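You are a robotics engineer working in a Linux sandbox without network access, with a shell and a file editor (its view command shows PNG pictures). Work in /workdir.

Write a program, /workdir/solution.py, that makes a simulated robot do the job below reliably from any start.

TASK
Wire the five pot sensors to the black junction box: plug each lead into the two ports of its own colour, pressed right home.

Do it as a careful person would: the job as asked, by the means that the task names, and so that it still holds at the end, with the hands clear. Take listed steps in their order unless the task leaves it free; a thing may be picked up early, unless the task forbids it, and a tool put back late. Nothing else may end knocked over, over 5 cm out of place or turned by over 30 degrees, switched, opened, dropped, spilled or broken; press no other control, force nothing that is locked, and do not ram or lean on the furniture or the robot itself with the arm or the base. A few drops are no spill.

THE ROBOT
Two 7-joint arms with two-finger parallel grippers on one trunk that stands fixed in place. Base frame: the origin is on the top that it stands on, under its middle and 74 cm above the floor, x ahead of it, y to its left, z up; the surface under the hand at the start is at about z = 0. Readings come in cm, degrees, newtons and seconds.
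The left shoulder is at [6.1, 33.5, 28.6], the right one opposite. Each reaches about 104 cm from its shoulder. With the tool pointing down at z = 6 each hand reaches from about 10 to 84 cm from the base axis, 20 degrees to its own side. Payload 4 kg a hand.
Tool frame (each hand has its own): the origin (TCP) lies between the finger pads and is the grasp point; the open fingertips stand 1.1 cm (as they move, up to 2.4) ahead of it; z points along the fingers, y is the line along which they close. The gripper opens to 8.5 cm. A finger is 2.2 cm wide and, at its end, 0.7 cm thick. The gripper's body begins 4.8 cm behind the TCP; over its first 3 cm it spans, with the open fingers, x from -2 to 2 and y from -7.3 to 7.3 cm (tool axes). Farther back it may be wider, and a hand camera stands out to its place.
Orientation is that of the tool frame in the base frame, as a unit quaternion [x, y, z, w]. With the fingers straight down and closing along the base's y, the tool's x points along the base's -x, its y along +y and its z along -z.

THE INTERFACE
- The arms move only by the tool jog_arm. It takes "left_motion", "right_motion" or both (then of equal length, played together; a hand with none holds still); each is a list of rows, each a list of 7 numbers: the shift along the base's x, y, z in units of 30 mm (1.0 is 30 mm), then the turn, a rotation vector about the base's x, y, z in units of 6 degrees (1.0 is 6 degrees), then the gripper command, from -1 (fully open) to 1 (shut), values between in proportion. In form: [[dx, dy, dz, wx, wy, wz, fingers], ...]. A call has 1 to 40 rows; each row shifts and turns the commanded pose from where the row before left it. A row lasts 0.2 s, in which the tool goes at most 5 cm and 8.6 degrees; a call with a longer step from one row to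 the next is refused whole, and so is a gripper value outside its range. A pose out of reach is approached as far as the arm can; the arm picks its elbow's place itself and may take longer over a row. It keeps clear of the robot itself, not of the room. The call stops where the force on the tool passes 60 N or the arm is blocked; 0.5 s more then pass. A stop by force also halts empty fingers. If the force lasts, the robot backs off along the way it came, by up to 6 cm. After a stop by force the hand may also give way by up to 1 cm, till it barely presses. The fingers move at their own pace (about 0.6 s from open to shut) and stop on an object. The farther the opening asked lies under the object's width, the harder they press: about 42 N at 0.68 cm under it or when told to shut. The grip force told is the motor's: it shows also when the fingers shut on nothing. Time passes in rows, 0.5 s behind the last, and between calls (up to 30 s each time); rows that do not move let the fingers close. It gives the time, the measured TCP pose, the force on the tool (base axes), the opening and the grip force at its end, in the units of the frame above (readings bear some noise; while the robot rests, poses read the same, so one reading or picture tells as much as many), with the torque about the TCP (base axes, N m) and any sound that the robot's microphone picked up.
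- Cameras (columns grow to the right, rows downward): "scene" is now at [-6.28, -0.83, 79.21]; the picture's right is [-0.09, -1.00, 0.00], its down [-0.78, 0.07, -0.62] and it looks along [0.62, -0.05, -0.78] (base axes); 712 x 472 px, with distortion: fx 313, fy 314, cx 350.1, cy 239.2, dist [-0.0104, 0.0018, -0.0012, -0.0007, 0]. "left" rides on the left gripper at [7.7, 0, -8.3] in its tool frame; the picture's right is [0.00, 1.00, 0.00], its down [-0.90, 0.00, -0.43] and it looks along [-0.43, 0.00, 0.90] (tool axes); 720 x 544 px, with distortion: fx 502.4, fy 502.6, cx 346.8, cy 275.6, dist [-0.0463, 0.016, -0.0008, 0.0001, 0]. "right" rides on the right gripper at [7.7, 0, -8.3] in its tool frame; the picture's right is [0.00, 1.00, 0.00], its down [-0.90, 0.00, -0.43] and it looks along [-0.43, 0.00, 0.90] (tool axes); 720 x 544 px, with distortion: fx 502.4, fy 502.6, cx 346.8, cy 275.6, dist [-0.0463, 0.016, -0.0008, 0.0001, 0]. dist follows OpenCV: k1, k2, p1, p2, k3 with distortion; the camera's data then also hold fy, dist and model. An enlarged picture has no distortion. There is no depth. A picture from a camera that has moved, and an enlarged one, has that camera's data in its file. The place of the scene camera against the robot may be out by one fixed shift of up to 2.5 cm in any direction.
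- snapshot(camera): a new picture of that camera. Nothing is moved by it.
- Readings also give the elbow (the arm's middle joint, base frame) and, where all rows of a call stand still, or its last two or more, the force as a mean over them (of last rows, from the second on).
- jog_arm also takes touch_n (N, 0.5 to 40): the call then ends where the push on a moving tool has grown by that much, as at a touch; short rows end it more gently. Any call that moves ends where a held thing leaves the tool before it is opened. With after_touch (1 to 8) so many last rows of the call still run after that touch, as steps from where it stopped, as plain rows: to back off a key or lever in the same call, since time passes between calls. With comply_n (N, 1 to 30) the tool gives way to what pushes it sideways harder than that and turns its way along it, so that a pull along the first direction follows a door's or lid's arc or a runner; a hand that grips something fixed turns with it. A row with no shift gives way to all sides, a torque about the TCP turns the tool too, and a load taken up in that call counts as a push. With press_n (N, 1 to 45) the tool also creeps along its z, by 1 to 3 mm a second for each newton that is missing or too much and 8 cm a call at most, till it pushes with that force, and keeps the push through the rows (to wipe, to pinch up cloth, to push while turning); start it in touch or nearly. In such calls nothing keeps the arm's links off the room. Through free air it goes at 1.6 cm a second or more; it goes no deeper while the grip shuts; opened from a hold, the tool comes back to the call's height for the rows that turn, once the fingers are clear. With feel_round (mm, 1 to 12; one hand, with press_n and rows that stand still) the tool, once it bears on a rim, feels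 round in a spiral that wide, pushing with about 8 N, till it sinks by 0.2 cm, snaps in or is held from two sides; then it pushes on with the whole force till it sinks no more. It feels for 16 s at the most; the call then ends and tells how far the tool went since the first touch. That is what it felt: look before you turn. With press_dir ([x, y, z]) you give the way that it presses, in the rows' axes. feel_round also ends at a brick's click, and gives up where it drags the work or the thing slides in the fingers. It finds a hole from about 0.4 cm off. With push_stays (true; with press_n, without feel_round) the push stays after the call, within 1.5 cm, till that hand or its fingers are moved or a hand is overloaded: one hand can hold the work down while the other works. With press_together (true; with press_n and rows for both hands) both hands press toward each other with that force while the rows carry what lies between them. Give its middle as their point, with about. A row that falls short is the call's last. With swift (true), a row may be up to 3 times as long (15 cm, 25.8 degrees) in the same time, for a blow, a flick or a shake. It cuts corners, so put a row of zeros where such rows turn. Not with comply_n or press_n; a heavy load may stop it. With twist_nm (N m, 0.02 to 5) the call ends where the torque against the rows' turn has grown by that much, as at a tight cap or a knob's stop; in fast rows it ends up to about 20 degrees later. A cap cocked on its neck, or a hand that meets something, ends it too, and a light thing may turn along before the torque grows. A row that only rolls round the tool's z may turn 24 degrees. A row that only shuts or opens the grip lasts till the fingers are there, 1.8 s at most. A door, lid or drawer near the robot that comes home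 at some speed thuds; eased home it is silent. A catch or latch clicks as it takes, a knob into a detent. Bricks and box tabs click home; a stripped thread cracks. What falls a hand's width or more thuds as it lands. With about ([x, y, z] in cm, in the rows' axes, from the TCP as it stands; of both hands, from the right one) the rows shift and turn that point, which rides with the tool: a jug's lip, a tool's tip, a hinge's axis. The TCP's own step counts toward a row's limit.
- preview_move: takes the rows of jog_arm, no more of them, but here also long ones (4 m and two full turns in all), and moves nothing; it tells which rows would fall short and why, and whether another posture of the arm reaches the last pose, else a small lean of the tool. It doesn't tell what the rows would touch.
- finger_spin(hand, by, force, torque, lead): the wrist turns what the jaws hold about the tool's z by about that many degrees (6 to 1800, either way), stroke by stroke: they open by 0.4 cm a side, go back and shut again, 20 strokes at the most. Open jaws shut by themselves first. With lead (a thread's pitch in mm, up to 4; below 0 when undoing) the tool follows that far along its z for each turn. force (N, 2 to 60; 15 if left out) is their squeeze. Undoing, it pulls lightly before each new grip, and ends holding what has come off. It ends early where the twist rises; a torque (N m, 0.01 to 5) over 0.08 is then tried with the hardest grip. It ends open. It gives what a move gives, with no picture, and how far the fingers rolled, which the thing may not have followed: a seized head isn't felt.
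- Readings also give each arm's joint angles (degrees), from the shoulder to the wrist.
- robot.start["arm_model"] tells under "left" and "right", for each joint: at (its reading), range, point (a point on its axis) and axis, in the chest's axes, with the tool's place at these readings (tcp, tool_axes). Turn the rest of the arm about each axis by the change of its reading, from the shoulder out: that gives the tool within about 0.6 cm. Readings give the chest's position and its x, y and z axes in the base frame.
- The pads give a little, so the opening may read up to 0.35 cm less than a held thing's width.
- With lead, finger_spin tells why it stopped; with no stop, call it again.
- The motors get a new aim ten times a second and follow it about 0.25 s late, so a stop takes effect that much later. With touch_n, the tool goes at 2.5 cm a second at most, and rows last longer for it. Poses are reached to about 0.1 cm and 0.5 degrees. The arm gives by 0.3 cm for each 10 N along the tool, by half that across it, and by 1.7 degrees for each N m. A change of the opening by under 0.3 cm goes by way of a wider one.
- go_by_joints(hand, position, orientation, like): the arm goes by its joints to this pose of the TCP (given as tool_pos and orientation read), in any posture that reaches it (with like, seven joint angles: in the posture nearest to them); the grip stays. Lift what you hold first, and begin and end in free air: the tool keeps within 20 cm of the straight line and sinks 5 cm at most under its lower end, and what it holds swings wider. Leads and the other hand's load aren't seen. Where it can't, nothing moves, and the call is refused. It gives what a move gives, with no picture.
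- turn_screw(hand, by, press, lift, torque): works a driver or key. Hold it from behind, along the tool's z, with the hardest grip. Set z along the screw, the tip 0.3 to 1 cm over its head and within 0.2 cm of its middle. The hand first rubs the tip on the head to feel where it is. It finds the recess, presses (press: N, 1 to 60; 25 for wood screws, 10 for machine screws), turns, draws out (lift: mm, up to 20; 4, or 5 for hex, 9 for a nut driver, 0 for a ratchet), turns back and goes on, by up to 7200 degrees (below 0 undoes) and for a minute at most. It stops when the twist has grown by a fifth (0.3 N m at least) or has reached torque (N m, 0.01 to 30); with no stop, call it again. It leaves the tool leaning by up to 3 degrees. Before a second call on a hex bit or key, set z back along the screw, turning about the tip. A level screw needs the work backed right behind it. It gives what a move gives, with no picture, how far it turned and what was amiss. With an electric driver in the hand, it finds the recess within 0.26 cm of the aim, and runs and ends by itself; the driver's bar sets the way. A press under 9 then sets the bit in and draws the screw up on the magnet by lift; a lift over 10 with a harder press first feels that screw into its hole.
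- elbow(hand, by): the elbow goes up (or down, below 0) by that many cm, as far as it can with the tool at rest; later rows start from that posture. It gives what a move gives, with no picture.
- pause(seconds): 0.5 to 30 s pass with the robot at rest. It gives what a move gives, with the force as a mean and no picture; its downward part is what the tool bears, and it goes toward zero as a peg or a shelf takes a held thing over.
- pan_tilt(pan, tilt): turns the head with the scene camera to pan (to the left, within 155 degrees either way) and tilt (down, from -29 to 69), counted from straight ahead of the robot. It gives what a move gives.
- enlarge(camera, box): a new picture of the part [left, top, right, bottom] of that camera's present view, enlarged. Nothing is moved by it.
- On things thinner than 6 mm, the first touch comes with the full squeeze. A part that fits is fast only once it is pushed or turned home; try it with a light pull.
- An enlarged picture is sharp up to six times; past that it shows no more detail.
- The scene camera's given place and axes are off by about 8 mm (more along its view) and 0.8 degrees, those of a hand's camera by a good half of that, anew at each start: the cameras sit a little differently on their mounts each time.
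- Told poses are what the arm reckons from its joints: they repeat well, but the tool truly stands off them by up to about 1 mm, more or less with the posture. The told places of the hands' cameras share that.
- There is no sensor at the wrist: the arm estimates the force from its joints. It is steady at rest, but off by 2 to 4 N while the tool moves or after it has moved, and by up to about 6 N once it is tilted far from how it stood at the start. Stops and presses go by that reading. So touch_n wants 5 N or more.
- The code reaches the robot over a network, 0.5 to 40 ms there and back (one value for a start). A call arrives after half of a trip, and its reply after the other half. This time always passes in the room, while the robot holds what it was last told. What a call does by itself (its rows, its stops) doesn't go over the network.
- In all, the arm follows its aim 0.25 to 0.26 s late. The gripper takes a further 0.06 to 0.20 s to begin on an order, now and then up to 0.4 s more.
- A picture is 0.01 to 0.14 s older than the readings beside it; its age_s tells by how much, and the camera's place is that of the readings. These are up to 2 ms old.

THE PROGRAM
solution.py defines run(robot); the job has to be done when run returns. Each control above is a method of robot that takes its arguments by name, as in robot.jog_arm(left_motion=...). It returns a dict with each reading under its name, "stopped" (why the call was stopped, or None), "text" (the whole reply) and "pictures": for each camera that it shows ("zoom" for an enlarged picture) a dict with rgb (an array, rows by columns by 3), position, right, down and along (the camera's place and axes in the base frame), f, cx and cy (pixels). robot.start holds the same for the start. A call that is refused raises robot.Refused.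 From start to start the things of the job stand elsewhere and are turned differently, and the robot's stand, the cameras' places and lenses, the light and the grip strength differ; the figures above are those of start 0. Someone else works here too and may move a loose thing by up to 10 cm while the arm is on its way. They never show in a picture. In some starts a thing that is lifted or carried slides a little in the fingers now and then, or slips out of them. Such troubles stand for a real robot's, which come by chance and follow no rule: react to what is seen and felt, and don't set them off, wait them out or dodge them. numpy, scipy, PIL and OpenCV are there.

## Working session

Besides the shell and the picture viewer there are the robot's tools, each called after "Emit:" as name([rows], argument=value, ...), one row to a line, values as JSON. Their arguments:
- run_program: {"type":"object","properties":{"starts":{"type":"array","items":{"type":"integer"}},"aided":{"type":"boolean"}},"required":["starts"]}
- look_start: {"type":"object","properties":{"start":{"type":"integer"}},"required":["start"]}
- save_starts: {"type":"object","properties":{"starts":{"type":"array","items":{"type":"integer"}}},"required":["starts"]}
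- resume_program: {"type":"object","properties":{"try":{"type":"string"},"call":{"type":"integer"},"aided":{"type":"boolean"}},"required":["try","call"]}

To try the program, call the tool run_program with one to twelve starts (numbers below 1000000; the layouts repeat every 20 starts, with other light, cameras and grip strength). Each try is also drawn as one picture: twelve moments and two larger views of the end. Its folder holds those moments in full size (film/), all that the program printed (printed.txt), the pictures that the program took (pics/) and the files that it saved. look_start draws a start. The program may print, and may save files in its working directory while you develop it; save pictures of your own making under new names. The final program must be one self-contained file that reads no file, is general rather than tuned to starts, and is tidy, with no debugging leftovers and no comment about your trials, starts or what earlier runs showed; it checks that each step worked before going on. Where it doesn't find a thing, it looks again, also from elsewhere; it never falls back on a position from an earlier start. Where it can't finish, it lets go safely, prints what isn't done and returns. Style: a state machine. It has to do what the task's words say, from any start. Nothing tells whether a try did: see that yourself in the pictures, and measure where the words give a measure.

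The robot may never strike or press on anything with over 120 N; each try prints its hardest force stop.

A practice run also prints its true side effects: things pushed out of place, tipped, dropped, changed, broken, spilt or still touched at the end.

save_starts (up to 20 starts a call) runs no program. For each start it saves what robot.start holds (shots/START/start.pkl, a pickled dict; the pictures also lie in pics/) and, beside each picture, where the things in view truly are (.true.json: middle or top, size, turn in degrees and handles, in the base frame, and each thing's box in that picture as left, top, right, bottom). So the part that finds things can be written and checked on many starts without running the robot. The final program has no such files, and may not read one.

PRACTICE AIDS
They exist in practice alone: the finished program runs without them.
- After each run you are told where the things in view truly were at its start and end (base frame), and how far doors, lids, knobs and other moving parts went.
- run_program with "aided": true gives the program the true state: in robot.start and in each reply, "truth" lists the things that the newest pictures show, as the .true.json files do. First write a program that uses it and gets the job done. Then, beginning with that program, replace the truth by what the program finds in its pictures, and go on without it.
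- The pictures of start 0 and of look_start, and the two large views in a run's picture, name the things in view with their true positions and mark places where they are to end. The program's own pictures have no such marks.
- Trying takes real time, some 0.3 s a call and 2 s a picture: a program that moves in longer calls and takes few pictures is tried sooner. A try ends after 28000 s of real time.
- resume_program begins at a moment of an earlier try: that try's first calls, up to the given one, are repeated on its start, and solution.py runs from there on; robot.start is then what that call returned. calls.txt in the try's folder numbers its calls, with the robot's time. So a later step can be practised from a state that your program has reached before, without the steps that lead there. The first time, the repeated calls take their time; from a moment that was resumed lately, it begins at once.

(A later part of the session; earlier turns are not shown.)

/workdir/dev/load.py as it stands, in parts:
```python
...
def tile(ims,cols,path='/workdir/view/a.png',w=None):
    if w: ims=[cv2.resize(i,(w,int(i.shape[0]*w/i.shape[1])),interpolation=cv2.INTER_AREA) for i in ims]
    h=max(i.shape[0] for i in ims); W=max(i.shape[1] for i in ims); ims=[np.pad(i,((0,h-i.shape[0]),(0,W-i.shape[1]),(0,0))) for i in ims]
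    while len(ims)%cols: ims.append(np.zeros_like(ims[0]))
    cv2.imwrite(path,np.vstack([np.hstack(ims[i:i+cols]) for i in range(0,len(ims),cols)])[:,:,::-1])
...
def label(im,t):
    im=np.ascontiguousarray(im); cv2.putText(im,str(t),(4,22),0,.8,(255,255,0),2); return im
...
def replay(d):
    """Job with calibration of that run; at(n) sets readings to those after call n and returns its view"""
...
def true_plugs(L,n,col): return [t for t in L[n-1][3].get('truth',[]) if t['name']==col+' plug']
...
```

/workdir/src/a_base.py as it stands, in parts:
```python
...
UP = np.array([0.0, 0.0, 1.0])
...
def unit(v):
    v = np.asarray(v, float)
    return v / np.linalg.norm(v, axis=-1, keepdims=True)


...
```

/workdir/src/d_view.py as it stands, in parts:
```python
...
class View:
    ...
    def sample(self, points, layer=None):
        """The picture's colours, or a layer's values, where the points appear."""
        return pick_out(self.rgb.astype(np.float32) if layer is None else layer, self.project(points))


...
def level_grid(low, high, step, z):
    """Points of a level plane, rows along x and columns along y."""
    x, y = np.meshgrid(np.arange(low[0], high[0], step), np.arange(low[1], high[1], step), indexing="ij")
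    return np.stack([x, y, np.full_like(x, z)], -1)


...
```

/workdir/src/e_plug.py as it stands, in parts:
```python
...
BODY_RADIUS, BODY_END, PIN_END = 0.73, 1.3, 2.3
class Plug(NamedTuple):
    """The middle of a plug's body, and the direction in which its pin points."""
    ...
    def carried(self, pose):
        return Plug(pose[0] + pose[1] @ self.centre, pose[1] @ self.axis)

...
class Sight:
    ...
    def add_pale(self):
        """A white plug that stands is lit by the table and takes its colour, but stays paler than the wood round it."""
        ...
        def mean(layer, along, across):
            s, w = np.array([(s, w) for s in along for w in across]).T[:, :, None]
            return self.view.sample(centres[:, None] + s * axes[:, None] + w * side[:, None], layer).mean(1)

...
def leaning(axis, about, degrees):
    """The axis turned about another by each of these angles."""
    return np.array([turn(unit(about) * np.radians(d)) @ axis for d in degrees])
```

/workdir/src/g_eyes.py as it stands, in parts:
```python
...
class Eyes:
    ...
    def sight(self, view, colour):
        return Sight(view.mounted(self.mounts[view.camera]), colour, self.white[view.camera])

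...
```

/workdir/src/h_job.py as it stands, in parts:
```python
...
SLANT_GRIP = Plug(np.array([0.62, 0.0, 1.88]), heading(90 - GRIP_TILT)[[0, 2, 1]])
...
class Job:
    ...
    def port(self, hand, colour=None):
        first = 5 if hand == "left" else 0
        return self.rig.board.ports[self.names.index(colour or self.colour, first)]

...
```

```bash
cd /workdir && cat src/e_plug.py; cat dev/dbg.py dev/wrap.py dev/load.py dev/t6.py dev/fake.py
```

```text
# --------------------------------------------------------------------------- plugs in pictures

TINTS = {"red": (0.90, -0.40, -0.50), "yellow": (0.82, 0.70, -1.52), "green": (-0.47, 0.74, -0.27),
         "blue": (-0.76, -0.10, 0.86), "white": (0.0, 0.0, 0.0)}
WOOD_TINT = np.float32([0.24, 0.04, -0.28])
BODY_RADIUS, BODY_END, PIN_END = 0.73, 1.3, 2.3


class Plug(NamedTuple):
    """The middle of a plug's body, and the direction in which its pin points."""
    centre: np.ndarray
    axis: np.ndarray

    @property
    def tip(self):
        return self.centre + PIN_END * self.axis

    def carried(self, pose):
        return Plug(pose[0] + pose[1] @ self.centre, pose[1] @ self.axis)

    def seen_from(self, pose):
        return Plug(pose[1].T @ (self.centre - pose[0]), pose[1].T @ self.axis)


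def ramp(values, low, high):
    return np.clip((values - low) / (high - low), 0, 1).astype(np.float32)


class Sight:
    """A view sorted into what has one lead's colour and what is as black as a plug's boot."""

    def __init__(self, view, colour, white):
        self.view = view
        self.rgb = cv2.GaussianBlur(view.rgb.astype(np.float32), (0, 0), 0.7)
        hue, bright = tint(self.rgb) - white, self.rgb.max(2)
        level = np.percentile(bright[::8, ::8], 70)
        self.black = 1 - ramp(bright / level, 0.3, 0.55)
        self.wood = 1 - ramp(np.linalg.norm(hue - WOOD_TINT, axis=2), 0.14, 0.22)
        if colour == "white":
            self.coloured = (1 - ramp(np.linalg.norm(hue, axis=2), 0.10, 0.26)) * ramp(bright / level, 0.4, 0.8)
        else:
            strength = np.linalg.norm(TINTS[colour])
            along = hue @ unit(TINTS[colour])
            across = np.sqrt(np.maximum((hue ** 2).sum(2) - along ** 2, 0))
            if colour == "green":  # light off the table turns it olive
                across = np.maximum(across - 0.4, 0)
            self.coloured = ramp((along - 1.5 * across) / strength ** 2, 0.16, 0.36)

    def add_pale(self):
        """A white plug that stands is lit by the table and takes its colour, but stays paler than the wood round it."""
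        small = cv2.resize(self.view.rgb, None, fx=0.25, fy=0.25, interpolation=cv2.INTER_AREA)
        ground = cv2.resize(cv2.medianBlur(small, 61), tuple(self.view.size)).astype(np.float32)
        rgb = cv2.GaussianBlur(self.rgb, (0, 0), 1.2)
        paler = (tint(ground) - tint(rgb)) @ unit(WOOD_TINT)
        shade = np.minimum(np.abs(np.log((rgb.max(2) + 1) / (ground.max(2) + 1))), 0.3)
        self.coloured = np.maximum(self.coloured, ramp(paler + 0.12 * shade, 0.04, 0.08) * (1 - self.black))

    def likeness(self, centres, axes):
        """How much the picture looks like a plug at each of these places: about 1 where it is one."""
        side = unit(np.cross(axes, centres - self.view.position))

        def mean(layer, along, across):
            s, w = np.array([(s, w) for s in along for w in across]).T[:, :, None]
            return self.view.sample(centres[:, None] + s * axes[:, None] + w * side[:, None], layer).mean(1)

        return (0.7 * mean(self.coloured, (-1.05, -0.5, 0, 0.5, 1.05), (-0.5, 0, 0.5))
                - 0.3 * mean(self.coloured, (-1, 0, 1), (-1.05, 1.05))
                - 0.2 * mean(self.coloured, (1.85, -1.9), (-0.55, 0.55))
                + 0.3 * mean(self.black, (-1.75, -2.0), (-0.1, 0.1))
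                + 0.1 * mean(self.coloured, (-2.7, -3.0), (0,)))

    def blobs(self, z):
        """Points at height z behind those patches of the colour that are thick enough and lie amid wood."""
        depth = cv2.distanceTransform((self.coloured > 0.5).astype(np.uint8), cv2.DIST_L2, 5)
        rows, columns = np.nonzero((depth > 2) & (depth >= ndimage.maximum_filter(depth, 9)))
        order = np.argsort(-depth[rows, columns])[:400]
        points = []
        for row, column in zip(rows[order], columns[order]):
            point = self.view.on_level(np.array([column, row]), z)
            if (point is not None and 0.33 < depth[row, column] / self.view.scale(point) < 1.6
                    and all(np.linalg.norm(point - other) > 1.0 for other in points)
                    and self.view.sample(point + 2.6 * ring(24), self.wood).mean() > 0.4):
                points.append(point)
        return points

    def best_near(self, point, axes, offsets):
        centres = np.repeat(point + offsets, len(axes), axis=0)
        axes = np.tile(axes, (len(offsets), 1))
        likeness = self.likeness(centres, axes)
        return float(likeness.max()), Plug(centres[likeness.argmax()], axes[likeness.argmax()])

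    def plugs(self, z, axes, wanted, least=0.8):
        """Plugs with their middles at height z and their pins along one of the axes, the likeliest first."""
        offsets = level_grid((-0.75, -0.75), (0.8, 0.8), 0.25, 0).reshape(-1, 3)
        found = [self.best_near(point, axes, offsets) for point in self.blobs(z) if wanted(point)]
        plugs = []
        for likeness, plug in sorted(found, key=lambda option: -option[0]):
            if (likeness > least and self.view.shows(plug.centre + np.outer([-2.6, 2.6], plug.axis)).all()
                    and all(np.linalg.norm(plug.centre - other.centre) > 1.3 for other in plugs)):
                plugs.append(plug)
        return plugs

    def lying(self, wanted):
        fits = [fit_plug([self], plug, lying_flat) for plug in self.plugs(0.7, ring(36), wanted)]
        return [plug for plug, share in fits if share > 0.45][:2]

    def standing(self, spot):
        """The likeliest plug that stands on its pin near the spot, or None."""
        axes = unit(level_grid((-0.45, -0.45), (0.5, 0.5), 0.15, -1).reshape(-1, 3))
        for plug in self.plugs(PIN_END, axes, lambda point: np.linalg.norm(point - spot) < 12, 0.65)[:1]:
            return fit_plug([self], plug, lambda p: [p.tip[2] / 0.05, *p.axis[:2] / 0.3])[0]
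        return None

    def clutter(self, plug):
        """How much else lies where the fingers come down beside a lying plug, or across the plug itself."""
        side = np.cross(plug.axis, UP)
        patch = lambda across: np.array([plug.centre + s * plug.axis + w * side
                                         for s in np.linspace(-1.2, 1.2, 13) for w in across])
        other = np.clip(1 - self.wood - self.black, 0, 1)
        beside = self.view.sample(patch(np.outer([-1, 1], np.arange(1.1, 2.4, 0.15)).ravel()), other).mean()
        return float(2 * beside + 1 - self.view.sample(patch((-0.3, 0, 0.3)), self.coloured).mean())

    def edges(self, plug, reach):
        """Points of the plug's outline, the outline's normals in the picture, and where the edge shows."""
        points, outward, on_boot = outline(plug, self.view.position)
        pixels = self.view.project(points)
        normals = unit(self.view.project(points + 0.05 * outward) - pixels)
        scale = self.view.scale(plug.centre)
        steps = np.linspace(-1, 1, 61) * (reach + 0.12) * scale
        where = pixels[:, None] + steps[:, None] * normals[:, None]
        profile = np.where(on_boot[:, None], pick_out(self.black, where), pick_out(self.coloured, where))
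        width = max(int(round(0.12 * scale / (steps[1] - steps[0]))), 2)
        fall = ndimage.correlate1d(profile, np.r_[np.ones(width), 0, -np.ones(width)] / width, mode="nearest")
        peak = (fall * (1 - 0.3 * np.abs(steps / steps[-1]))).argmax(1)
        clear = (fall[np.arange(len(peak)), peak] > 0.3) & self.view.shows(points)
        fine = steps[peak, None] + np.linspace(-1, 1, 17) * max(0.07 * scale, 3)
        change = (np.diff(pick_out(self.rgb, pixels[:, None] + fine[..., None] * normals[:, None]), axis=1) ** 2).sum(2)
        along = ((fine[:, 1:] + fine[:, :-1]) / 2 * change).sum(1) / (change.sum(1) + 1e-9)
        return points[clear], normals[clear], (pixels + along[:, None] * normals)[clear], len(points)


def outline(plug, eye):
    """Points on a plug's outline as seen from `eye`, their outward directions, and which lie on the boot."""
    ray = plug.centre - eye
    side = unit(np.cross(plug.axis, ray))
    away = np.cross(side, plug.axis)
    marks = [(s * plug.axis + w * BODY_RADIUS * side, w * side, 0) for s in np.linspace(-1.1, 1.1, 9) for w in (-1, 1)]
    for rim in (BODY_END * plug.axis, -BODY_END * plug.axis):
        faces_camera = (ray + rim) @ rim < 0
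        for angle in np.radians((-60, -50, -42, 42, 50, 60) if faces_camera else np.arange(-54, 55, 12)):
            out = np.sin(angle) * side + np.cos(angle) * away * (1 if faces_camera else -1)
            normal = np.cross(np.cross(plug.axis, out), ray)
            marks.append((rim + (BODY_RADIUS - 0.04) * out, unit(normal * np.sign(normal @ rim)), 0))
    marks += [(s * plug.axis + w * (0.645 + 0.15 * s) * side, w * side, 1)
              for s in (-1.75, -1.9, -2.05, -2.2) for w in (-1, 1)]
    offsets, outward, on_boot = map(np.array, zip(*marks))
    return plug.centre + offsets, outward, on_boot


def fit_plug(sights, plug, prior, reaches=(0.45, 0.25, 0.12)):
    """Fit a plug's outline to the sights. `prior` gives further misfits, in standard deviations.
    Returns the plug and the least share of its outline that a sight bears out."""
    for reach in reaches:
        edges = [sight.edges(plug, reach) for sight in sights]
        square = np.linalg.svd(plug.axis[None])[2][1:]

        def moved(x):
            R = turn(x[3:] @ square)
            return Plug(plug.centre + x[:3], R @ plug.axis), R

        def gaps(x):
            new, R = moved(x)
            return [((sight.view.project(new.centre + (points - plug.centre) @ R.T) - seen) * normals).sum(1)
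                    / sight.view.scale(plug.centre) for sight, (points, normals, seen, _) in zip(sights, edges)]

        def misfit(x):
            gap = np.concatenate(gaps(x)) / 0.04
            return np.r_[np.sign(gap) * np.sqrt(np.log1p(gap ** 2)), prior(moved(x)[0]), x / 3]

        x = least_squares(misfit, np.zeros(5), method="lm", max_nfev=120).x
        share = min((np.abs(gap) < 0.09).sum() / edge[3] for gap, edge in zip(gaps(x), edges))
        plug = moved(x)[0]
    return plug, share


def lying_flat(plug):
    return [(plug.centre[2] - 0.7) / 0.05, plug.axis[2] / 0.03]


def leaning(axis, about, degrees):
    """The axis turned about another by each of these angles."""
    return np.array([turn(unit(about) * np.radians(d)) @ axis for d in degrees])


import pickle, time
np.set_printoptions(precision=2, suppress=True, linewidth=170)
LOG=[]
def note(*a):
    with open('dbg.txt','a') as f: print(*a,file=f)
_call=Rig.call
def _logged(self,control,**k):
    t=time.time(); r=_call(self,control,**k); LOG.append((control,k,r))
    s=f"#{len(LOG)} {control} {time.time()-t:.1f}s"
    if 'left_tool_pos' in r:
        s+=f" t={r['time']}"
        for h in HANDS:
            if h+'_motion' in k or k.get('hand')==h:
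                s+=f" {h[0].upper()}{r[h+'_tool_pos']} F{r[h+'_wrist_force']} w{r[h+'_width']}/{r[h+'_finger_force']} J{[round(v) for v in r[h+'_joint angles']]}"
        extra=[l for l in r['text'].split('\n') if not l.startswith(('time','left_','right_','chest','head pan','left joints','right joints','stops so'))]
        if extra: s+=' !! '+' | '.join(extra)
    note(s); return r
Rig.call=_logged
def dump(robot):
    for _,_,r in LOG:
        for p in r.get('pictures',{}).values():
            if 'rgb' in p: p['png']=cv2.imencode('.png',p['rgb'][:,:,::-1])[1].tobytes(); del p['rgb']
    pickle.dump((robot.start,LOG),open('log.pkl','wb'))
def truth(name):
    for _,_,r in LOG[::-1]:
        if r.get('truth'): return [t for t in r['truth'] if t['name']==name]


import traceback, functools
def _short(v):
    if isinstance(v,Plug): return f"Plug({v.centre},{v.axis})"
    if isinstance(v,(list,tuple)): return '['+', '.join(_short(x) for x in v)+']'
    if callable(v): return v.__name__
    if isinstance(v,(float,np.floating)): return f"{v:.2f}"
    return str(v)
def _truths(J):
    t=truth(f"{J.colour} plug") or []
    return ' '.join(f"{p['centre']}t{p.get('tilt')}" for p in t)
def _traced(name,state):
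    f=getattr(Job,name)
    @functools.wraps(f)
    def g(self,*a,**k):
        if state: note(f"== {self.colour} {name} held={ {h:_short(p) for h,p in self.held.items() if p} }")
        try: r=f(self,*a,**k)
        except Exception as x:
            note(f"** {name} raised {type(x).__name__}: {x}"); raise
        if not state: note(f"-- {name}{a if a and isinstance(a[0],str) else ''} -> {_short(r)} TRUTH {_truths(self)}")
        return r
    setattr(Job,name,g)
for _n in 'survey search pick_up hand_over lay_down plug_in unplug recover finish inspect give_up press_home'.split():
    if hasattr(Job,_n): _traced(_n,True)
for _n in 'standing_plug grip_seen plug_height port_seen'.split():
    if hasattr(Job,_n): _traced(_n,False)
_fit=fit_plug
def fit_plug(sights,plug,prior,*a,**k):
    r=_fit(sights,plug,prior,*a,**k); note(f"   fit {len(sights)} {_short(r)}"); return r
LIMIT=None
import os,re
START=int((re.findall(r'start(\d+)',os.getcwd()) or [-1])[-1]); note(os.getcwd(),START)
FIRST={81:['white'],84:['white'],85:['blue'],89:['yellow'],97:['red'],96:['green']}
_next=Job.next_lead
def next_lead(self):
    if LIMIT and len(self.seated)>=2*LIMIT: return None
    for c in FIRST.get(START,[]):
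        if not all((c,h) in self.seated for h in HANDS) and self.troubles.get(c,0)<3: self.colour=c; self.missed=[]; return self.decide
    return _next(self)
Job.next_lead=next_lead
def run(robot):
    J=Job(robot)
    try: J.run()
    except Exception: print(traceback.format_exc()[-900:])
    finally:
        dump(robot); b=J.rig.board
        pickle.dump(dict(mounts=J.eyes.mounts,white=J.eyes.white,board=b and (*b.origin[:2],b.yaw),wall=J.rig.wall,names=J.names,stands=J.stands),open('cal.pkl','wb'))
import glob,pickle,json,sys,time
for _f in sorted(glob.glob('/workdir/src/*.py')): exec(compile(open(_f).read(),_f,'exec'))
np.set_printoptions(precision=2, suppress=True, linewidth=170)
def shot(i):
    return pickle.load(open(f'/workdir/shots/{i}/start.pkl','rb')), json.load(open(f'/workdir/shots/{i}/pics/000_scene.true.json'))['things']
def named(T,n): return [t for t in T if t['name']==n]
def tile(ims,cols,path='/workdir/view/a.png',w=None):
    if w: ims=[cv2.resize(i,(w,int(i.shape[0]*w/i.shape[1])),interpolation=cv2.INTER_AREA) for i in ims]
    h=max(i.shape[0] for i in ims); W=max(i.shape[1] for i in ims); ims=[np.pad(i,((0,h-i.shape[0]),(0,W-i.shape[1]),(0,0))) for i in ims]
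    while len(ims)%cols: ims.append(np.zeros_like(ims[0]))
    cv2.imwrite(path,np.vstack([np.hstack(ims[i:i+cols]) for i in range(0,len(ims),cols)])[:,:,::-1])
def runlog(d):
    """-> start, [(n,control,args,reply)], {n:(camera,picture)}"""
    s,L=pickle.load(open(glob.glob(f'/workdir/runs/{d}')[0]+'/log.pkl','rb')); P={}
    for n,(c,k,r) in enumerate(L,1):
        for p in r.get('pictures',{}).values():
            if 'png' in p: p['rgb']=cv2.imdecode(np.frombuffer(p['png'],np.uint8),1)[:,:,::-1].copy(); P[n]=(k.get('camera'),p)
    return s,[(n,)+x for n,x in enumerate(L,1)],P
def label(im,t):
    im=np.ascontiguousarray(im); cv2.putText(im,str(t),(4,22),0,.8,(255,255,0),2); return im
import os
def replay(d):
    """Job with calibration of that run; at(n) sets readings to those after call n and returns its view"""
    s,L,P=runlog(d)
    class R: start=s; Refused=KeyError
    J=Job(R); f=glob.glob(f'/workdir/runs/{d}')[0]+'/cal.pkl'
    if not os.path.exists(f):
        V=[View(P[n][1],P[n][0],np.zeros(6)) for n in sorted(P) if P[n][0]!='scene' and L[n-1][1]=='snapshot']
        V=[v for v in V if v.camera=='left'][:3]+[v for v in V if v.camera=='right'][:3]
        b,t=J.eyes.calibrate(V); names=J.eyes.name_ports(t)
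        pickle.dump(dict(mounts=J.eyes.mounts,white=J.eyes.white,board=(*b.origin[:2],b.yaw),wall=-70,names=names,stands={}),open(f,'wb'))
    c=pickle.load(open(f,'rb')); J.eyes.mounts=c['mounts']; J.eyes.white=c['white']; J.rig.board=Board(*c['board']); J.rig.wall=c['wall']; J.names=c['names']; J.stands=c['stands']
    def at(n):
        J.rig.reading=[r for m,_,_,r in L[:n] if 'left_tool_pos' in r][-1]
        if n in P: return View(P[n][1],P[n][0],J.eyes.mounts[P[n][0]])
    return J,L,at
def true_plugs(L,n,col): return [t for t in L[n-1][3].get('truth',[]) if t['name']==col+' plug']
def draw(view,plug,im=None,c=(255,0,255)):
    im=np.ascontiguousarray(view.rgb.copy()) if im is None else im
    for p in view.project(np.vstack([outline(plug,view.position)[0],plug.tip])): cv2.circle(im,tuple(int(round(v*8)) for v in p),10,c,-1,cv2.LINE_AA,3)
    return im
# dry run of the whole job on the kinematic fake, vision replaced by truth
from fake import *
import load
def dry(i,verbose=False):
    f=Fake(i,verbose); J=Job(f); g=J.rig; T=f.T
    b=named(T,'sensor bar')[0]; g.board=Board(*b['centre'][:2],b['yaw']-90)
    edges={0:-60,1:-68,2:-45,3:-58,4:-53,5:-53,6:-63,7:-53,8:-47,9:-58,10:-53,11:-68,12:-66,13:-63,14:-48,15:-58,16:-64,17:-58,18:-48,19:-48}
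    g.wall=edges[i]-1
    for h in HANDS: f.q[h]=g.posture(h,J.overviews(h)[1])[1]
    g.reading=f._rep()
    J.names='red yellow green blue white green red white yellow blue'.split()
    J.stands={h:J.choose_stand(h) for h in HANDS}
    for c in TINTS:
        L=np.array(named(T,c+' lead')[0]['centre']); J.seen[c]=[]
        for t in named(T,c+' plug'):
            p=np.array(t['centre']); a=heading(t['yaw']+90)
            if abs(a@unit(p-L))<.8: a=unit((p-L)*[1,1,0])
            J.seen[c].append(Plug(p,a*np.sign(a@(p-L))))
    class S:
        def lying(s,w): return [p for p in J.seen[J.colour] if w(p.centre)]
        def clutter(s,p): return 0
    J.eyes.sight=lambda *a:S(); J.eyes.close_up=lambda *a:None
    J.holds_plug=lambda h:True; J.grip_seen=lambda h,**k:None; J.plug_height=lambda h:None
    def sp(t):
        spot,az=J.stands[t]; p,R=backed(pose_for(SLANT_GRIP,upright(spot),az),8); g.glide({t:[(p+6*heading(az+90*SIDE[t]),R)]})
        return upright(J.stands[t][0])
    J.standing_plug=sp; f.r['text']='snap'
    st=J.next_lead; worst={}
    while st:
        f.trace=[]; t0=f.t; both=all(J.held.values()); name=st.__name__
        if verbose and name not in('decide','next_lead'): print('==',J.colour,name)
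        try: st=st()
        except Trouble as x: print(i,'TROUBLE',J.colour,name,x); break
        for q in f.trace:
            for h in HANDS:
                G=np.r_[g.gaps(h,q[h],g.balls(OTHER[h],q[OTHER[h]])),g.arm[h].margin(q[h])]
                for k,(nm,lim) in enumerate((('wall',2),('table',-.2),('board',-1.5),('trunk',1),('arms',2),('joint',6))):
                    if G[k]<lim: key=(J.colour,name,h if nm!='arms' else '',nm); worst[key]=min(worst.get(key,99),round(G[k],1))
    print(i,'t=%.0f'%f.t,[(s[0][:2].tolist(),s[1]) for s in J.stands.values()],{' '.join(k):float(v) for k,v in worst.items()})
if __name__=='__main__':
    if len(sys.argv)>1: dry(int(sys.argv[1]),True)
    else:
        for i in range(20): dry(i)
from load import *
class Fake:
    """kinematic stand-in for the robot"""
    class Refused(Exception): pass
    def __init__(s,i,verbose=True):
        s.start,s.T=shot(i); s.r=dict(s.start); s.k={h:Kinematics(s.start,h) for h in HANDS}; s.q={h:np.radians(s.start[h+'_joint angles']) for h in HANDS}; s.t=0; s.v=verbose; s.trace=[]
    def _rep(s):
        for h in HANDS:
            p,R,pts,_=s.k[h].chain(s.q[h]); s.r[h+'_tool_pos']=p; s.r[h+'_orientation']=Rotation.from_matrix(R).as_quat(); s.r[h+'_joint angles']=np.degrees(s.q[h]); s.r[h+'_elbow']=pts[3]
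        s.r['stopped']=None; s.r['time']=s.t; return dict(s.r)
    def go_by_joints(s,hand,position,orientation,like):
        d=np.abs(np.array(like)-np.degrees(s.q[hand])).max(); s.t+=d/20+.5; s.q[hand]=np.radians(like); r=s._rep()
        if s.v: print('  joints',hand,np.round(position),np.round(like),'%.0f deg'%d,'elbow',np.round(r[hand+'_elbow']))
        return r
    def jog_arm(s,left_motion=None,right_motion=None,**k):
        rows={h:m for h,m in (('left',left_motion),('right',right_motion)) if m}; P={h:s.k[h].chain(s.q[h])[:2] for h in rows}
        for i in range(len(next(iter(rows.values())))):
            for h,m in rows.items():
                p,R=P[h]; P[h]=p+3*np.array(m[i][:3]),turn(np.radians(6*np.array(m[i][3:6])))@R
                q=s.k[h].step_to(s.q[h],P[h])
                if q is None: print('  !!! OUT OF REACH',h,P[h][0])
                else: s.q[h]=q
            s.trace.append(dict(s.q)); s.t+=.2
        s.t+=.5; r=s._rep()
        if s.v:
            for h in rows: print('  jog',h,np.round(P[h][0]),np.round(np.degrees(s.q[h])),'elbow',np.round(r[h+'_elbow']))
        return r
```

```bash
cd /workdir && ls runs | tail -12 && grep -n "plug_in" -A28 runs/013_start96/dbg.txt | cut -c1-260 | head -64
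```

```text
011_start55
011_start58
012_start61
012_start64
012_start65
012_start69
013_start81
013_start84
013_start85
013_start89
013_start96
013_start97
98:== green plug_in held={'left': 'Plug([ 0.14 -0.    2.29],[0.52 0.   0.86])', 'right': 'Plug([0.16 0.   2.3 ],[ 0.49 -0.    0.87])'}
99-#63 jog_arm 9.7s t=134.1 L[58.45, -3.98, 23.79] F[0.2, -1.0, -0.5] w1.4/43.3 J[23, 40, 3, 69, -35, 65, -95] R[35.01, -17.47, 18.77] F[-1.4, 0.7, 2.4] w1.48/44.1 J[32, 12, 5, 118, -1, 50, 154]
100-#64 jog_arm 5.1s t=136.2 L[58.12, -12.28, 10.14] F[1.1, -0.9, 0.5] w1.4/43.2 J[30, 53, 1, 70, -39, 49, -93]
101-#65 enlarge 1.4s
102-   fit 1 [Plug([ 58.09 -13.34   8.12],[ 0.01 -0.   -1.  ]), 0.83]
103--- grip_seen('left',) -> Plug([ 0.13 -0.    2.28],[0.52 0.   0.86]) TRUTH [58.1, -13.0, 8.2]t4 [34.6, -17.4, 16.7]t32
104-#66 jog_arm 3.3s t=137.4 L[58.2, -12.18, 8.32] F[0.7, -1.3, 0.1] w1.4/44.2 J[29, 55, 0, 70, -39, 48, -91]
105-#67 jog_arm 19.1s t=145.1 L[57.97, -12.52, 7.06] F[1.1, -1.0, 0.7] w1.4/44.0 J[28, 56, -2, 72, -41, 44, -89] !! the left tool went since the first touch: [-0.26, -0.32, -0.93] | heard: snap | stopped in row 3 (left hand): it sank and bears again, or is hel
106-#68 jog_arm 2.7s t=146.0 L[57.96, -12.52, 7.04] F[0.8, -1.6, -0.3] w2.56/0.0 J[28, 56, -2, 72, -41, 44, -89]
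107-#69 jog_arm 1.9s t=147.3 L[58.06, -9.81, 11.28] F[1.8, -1.4, 0.6] w2.56/0.0 J[26, 51, -1, 74, -40, 48, -89]
108-#70 enlarge 1.3s
109-   fit 1 [Plug([ 58.03 -13.3    5.17],[ 0. -0. -1.]), 0.67]
110--- plug_height('left',) -> [0.07, 0.90, 0.67] TRUTH [58.0, -13.2, 5.2]t2 [34.6, -17.4, 16.7]t32
111-#71 jog_arm 2.3s t=149.0 L[58.23, -2.76, 22.19] F[0.4, 0.2, -0.4] w2.56/0.1 J[20, 40, 1, 73, -37, 61, -91]
112-#72 go_by_joints 1.7s t=150.2 L[58.22, -2.76, 27.97] F[0.4, -1.1, 0.6] w2.56/0.0 J[21, 37, 2, 67, -35, 68, -96]
113-#73 go_by_joints 6.4s t=154.7 L[39.97, 48.03, 30.04] F[0.7, -2.1, 0.3] w2.56/0.1 J[-67, 16, -55, 96, 14, 75, -71]
114:== green plug_in held={'right': 'Plug([0.16 0.   2.3 ],[ 0.49 -0.    0.87])'}
115-#74 go_by_joints 6.9s t=157.1 R[33.01, -24.02, 27.96] F[1.4, -1.1, -0.5] w1.48/43.9 J[38, -18, 0, 134, 27, 44, 124]
116-#75 go_by_joints 6.5s t=159.4 R[42.17, -3.41, 21.63] F[-0.2, -1.8, 1.2] w1.48/44.2 J[56, 17, 1, 112, 39, 40, 94]
117-#76 jog_arm 4.4s t=161.3 R[48.5, -3.63, 10.4] F[0.9, -0.8, 2.1] w1.48/43.9 J[55, 34, 11, 114, 51, 21, 84]
118-#77 enlarge 1.4s
119-   fit 1 [Plug([49.5  -3.66  8.27],[ 0.  0. -1.]), 0.60]
120--- grip_seen('right',) -> Plug([0.19 0.   2.34],[ 0.49 -0.    0.87]) TRUTH [57.9, -13.2, 5.2]t2 [49.2, -3.6, 8.4]t3
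121-#78 jog_arm 3.2s t=162.7 R[48.58, -3.64, 8.66] F[0.4, -0.4, 1.1] w1.48/43.8 J[57, 36, 13, 114, 54, 17, 81]
122-#79 jog_arm 10.6s t=166.5 R[48.69, -3.66, 7.35] F[0.5, -1.1, 1.3] w1.4/43.8 J[62, 39, 19, 115, 57, 14, 75] !! the right tool went since the first touch: [-0.02, -0.04, -0.87] | heard: snap | stopped in row 3 (right hand): it sank and bears again, or is hel
123-#80 jog_arm 2.9s t=167.6 R[48.69, -3.66, 7.35] F[0.3, -0.1, 1.0] w2.68/0.1 J[62, 39, 19, 115, 57, 14, 75]
124-#81 jog_arm 1.3s t=168.9 R[46.15, -3.58, 11.63] F[0.7, -1.8, -0.6] w2.68/0.0 J[60, 31, 13, 117, 53, 22, 80]
125-#82 enlarge 1.7s
126-   fit 1 [Plug([49.55 -3.67  5.34],[ 0.   -0.01 -1.  ]), 0.43]
127--- plug_height('right',) -> [0.04, 0.90, 0.43] TRUTH [57.9, -13.2, 5.2]t2 [49.5, -3.6, 5.4]t2
128-#83 jog_arm 1.3s t=170.2 R[41.6, -3.37, 19.36] F[-0.1, -2.2, -2.0] w2.68/0.0 J[60, 19, 5, 116, 44, 36, 88]
```

```bash
cd /workdir/dev && cat > t8.py <<'E'
from load import *
J,L,at=replay('013_start96')
ims=[label(at(n).rgb,n) for n in (65,70,77,82)]
tile(ims,2,w=600)
E
python t8.py; ls ../runs/013_start96 ../runs/013_start96/film | head -40
```

```text
../runs/013_start96:
cal.pkl
calls.txt
dbg.txt
film
film.png
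log.pkl
pics
printed.txt
solution.py

../runs/013_start96/film:
00_0s.png
01_6s.png
02_24s.png
03_38s.png
04_45s.png
05_57s.png
06_82s.png
07_95s.png
08_108s.png
09_122s.png
10_155s.png
11_170s.png
```

View /workdir/view/a.png

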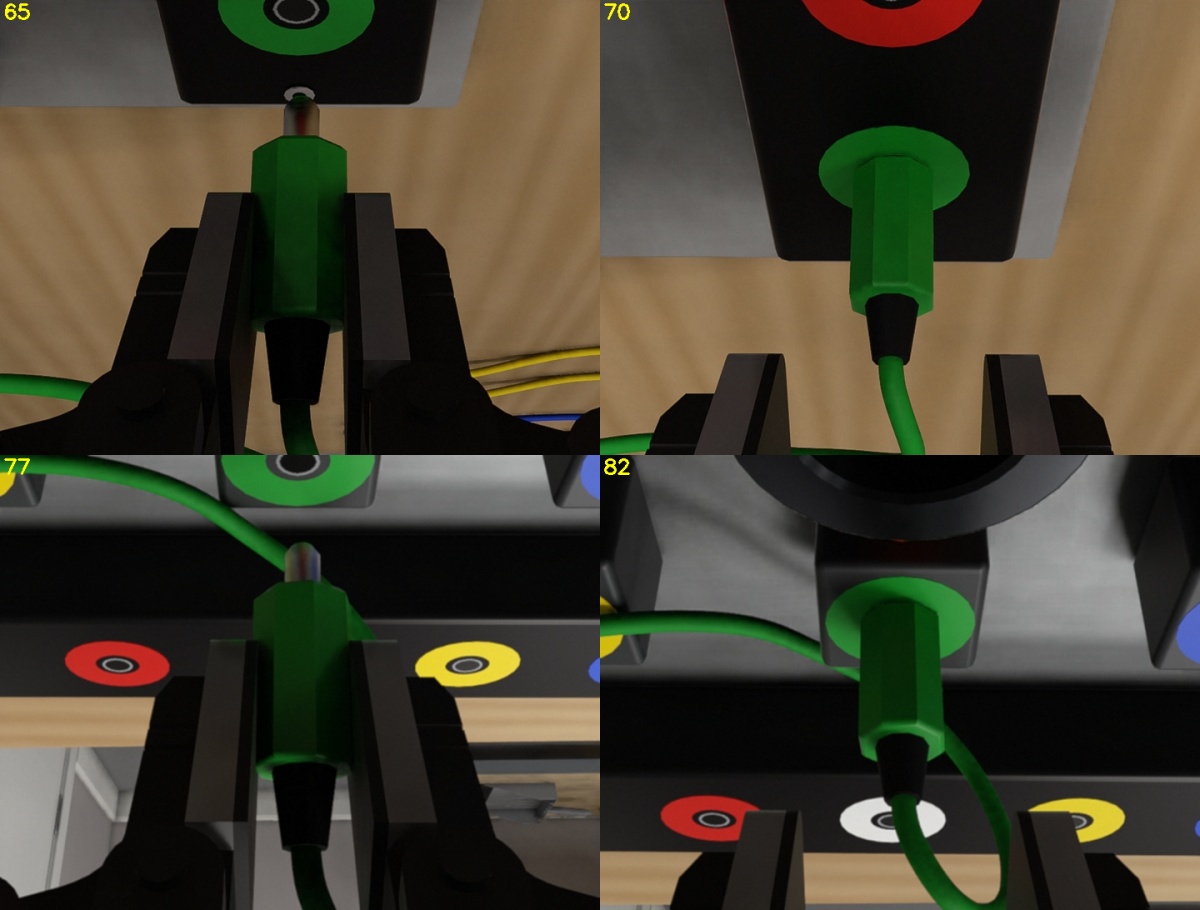

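```bash
cd /workdir && python - <<'E'
import re
p='src/e_plug.py'; s=open(p).read()
s=s.replace('''        self.view = view
        self.rgb = cv2''','''        self.view, self.colour = view, colour
        self.rgb = cv2''')
s=s.replace('''        axes = unit(level_grid((-0.45, -0.45), (0.5, 0.5), 0.15, -1).reshape(-1, 3))
''','''        if self.colour == "white":
            self.add_pale()
        axes = unit(level_grid((-0.45, -0.45), (0.5, 0.5), 0.15, -1).reshape(-1, 3))
''')
s=s.replace('''    def clutter(self, plug):''','''    def lag(self, plug):
        """How far behind that place along its axis a plug shows, by the foot of its black boot; None if it does not."""
        side = unit(np.cross(plug.axis, plug.centre - self.view.position))
        lags = np.arange(-1.6, 2.0, 0.02)
        foot = plug.centre - np.outer(BODY_END + lags, plug.axis) + BOOT_RADIUS * np.cross(plug.axis, side)
        strip = foot[:, None] + np.outer((-0.12, 0, 0.12), side)
        bright = np.log(self.view.sample(strip, self.rgb).max(-1) + 8).mean(1)
        coloured = self.view.sample(strip, self.coloured).mean(1)
        places = np.arange(45, len(lags) - 25)
        step = np.array([bright[i - 8:i].mean() - (bright[i + 1:i + 9].mean() + bright[i + 1:i + 25].mean()) / 2
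                         for i in places])
        body = np.array([coloured[i - 45:i - 2].mean() for i in places])
        best = np.argmax(step * body)
        return float(lags[places[best]]) if step[best] > 0.4 and body[best] > 0.5 else None

    def clutter(self, plug):''')
s=s.replace("BODY_RADIUS, BODY_END, PIN_END = 0.73, 1.3, 2.3","BODY_RADIUS, BOOT_RADIUS, BODY_END, PIN_END = 0.73, 0.45, 1.3, 2.3")
s=s[:s.index("\n\ndef leaning(")]
open(p,'w').write(s)
E
cd dev && cat > t8.py <<'E'
from load import *
for d in sorted(glob.glob('/workdir/runs/01[23]_*')):
    name=d.split('/')[-1]
    try: J,L,at=replay(name)
    except Exception as x: print(name,x); continue
    txt=open(d+'/dbg.txt').read().split('\n'); col=None; n=0
    for l in txt:
        if l.startswith('=='): col=l.split()[1]
        if l.startswith('#'): n=int(l.split()[0][1:])
        if l.startswith('-- plug_height') or l.startswith('-- grip_seen'):
            v=at(n); hand=v.camera; J.colour=col; S=J.eyes.sight(v,col); T=true_plugs(L,n,col)
            pose=J.rig.pose(hand)
            if 'plug_height' in l: plug=Plug(J.port(hand)+BODY_END*UP,-UP)
            else: plug=Plug(np.array([.43,0,2.03]),SLANT_GRIP.axis).carried(pose)
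            t=min(T,key=lambda t:np.linalg.norm(t['centre']-plug.centre))
            lag=S.lag(plug)
            print(name,n,col,l.split()[1][:18],lag and round(lag,2),'true lag %.2f'%((plug.centre-t['centre'])@plug.axis))
E
python t8.py
```

```text
012_start61 45 green grip_seen('left',) 0.4 true lag 0.37
012_start64 45 green grip_seen('left',) 0.04 true lag 0.02
012_start65 45 green grip_seen('left',) 0.1 true lag 0.07
012_start69 45 green grip_seen('left',) -0.08 true lag -0.12
013_start85 43 blue grip_seen('left',) None true lag 0.09
013_start85 60 blue grip_seen('right', 0.14 true lag 0.12
013_start89 43 yellow grip_seen('left',) -0.02 true lag -0.02
013_start96 43 green grip_seen('left',) 0.18 true lag 0.04
013_start96 60 green grip_seen('right', -0.04 true lag -0.03
013_start96 65 green grip_seen('left',) 0.22 true lag 0.02
013_start96 70 green plug_height('left' 0.16 true lag 0.10
013_start96 77 green grip_seen('right', 0.08 true lag -0.02
013_start96 82 green plug_height('right 0.02 true lag 0.10
013_start97 43 red grip_seen('right', 0.06 true lag -0.02
013_start97 60 red grip_seen('left',) 0.0 true lag -0.17
013_start97 65 red grip_seen('left',) 0.02 true lag -0.17
013_start97 70 red plug_height('left' 0.14 true lag 0.00
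013_start97 77 red grip_seen('right', 0.1 true lag -0.00
013_start97 82 red plug_height('right 0.06 true lag 0.00
```

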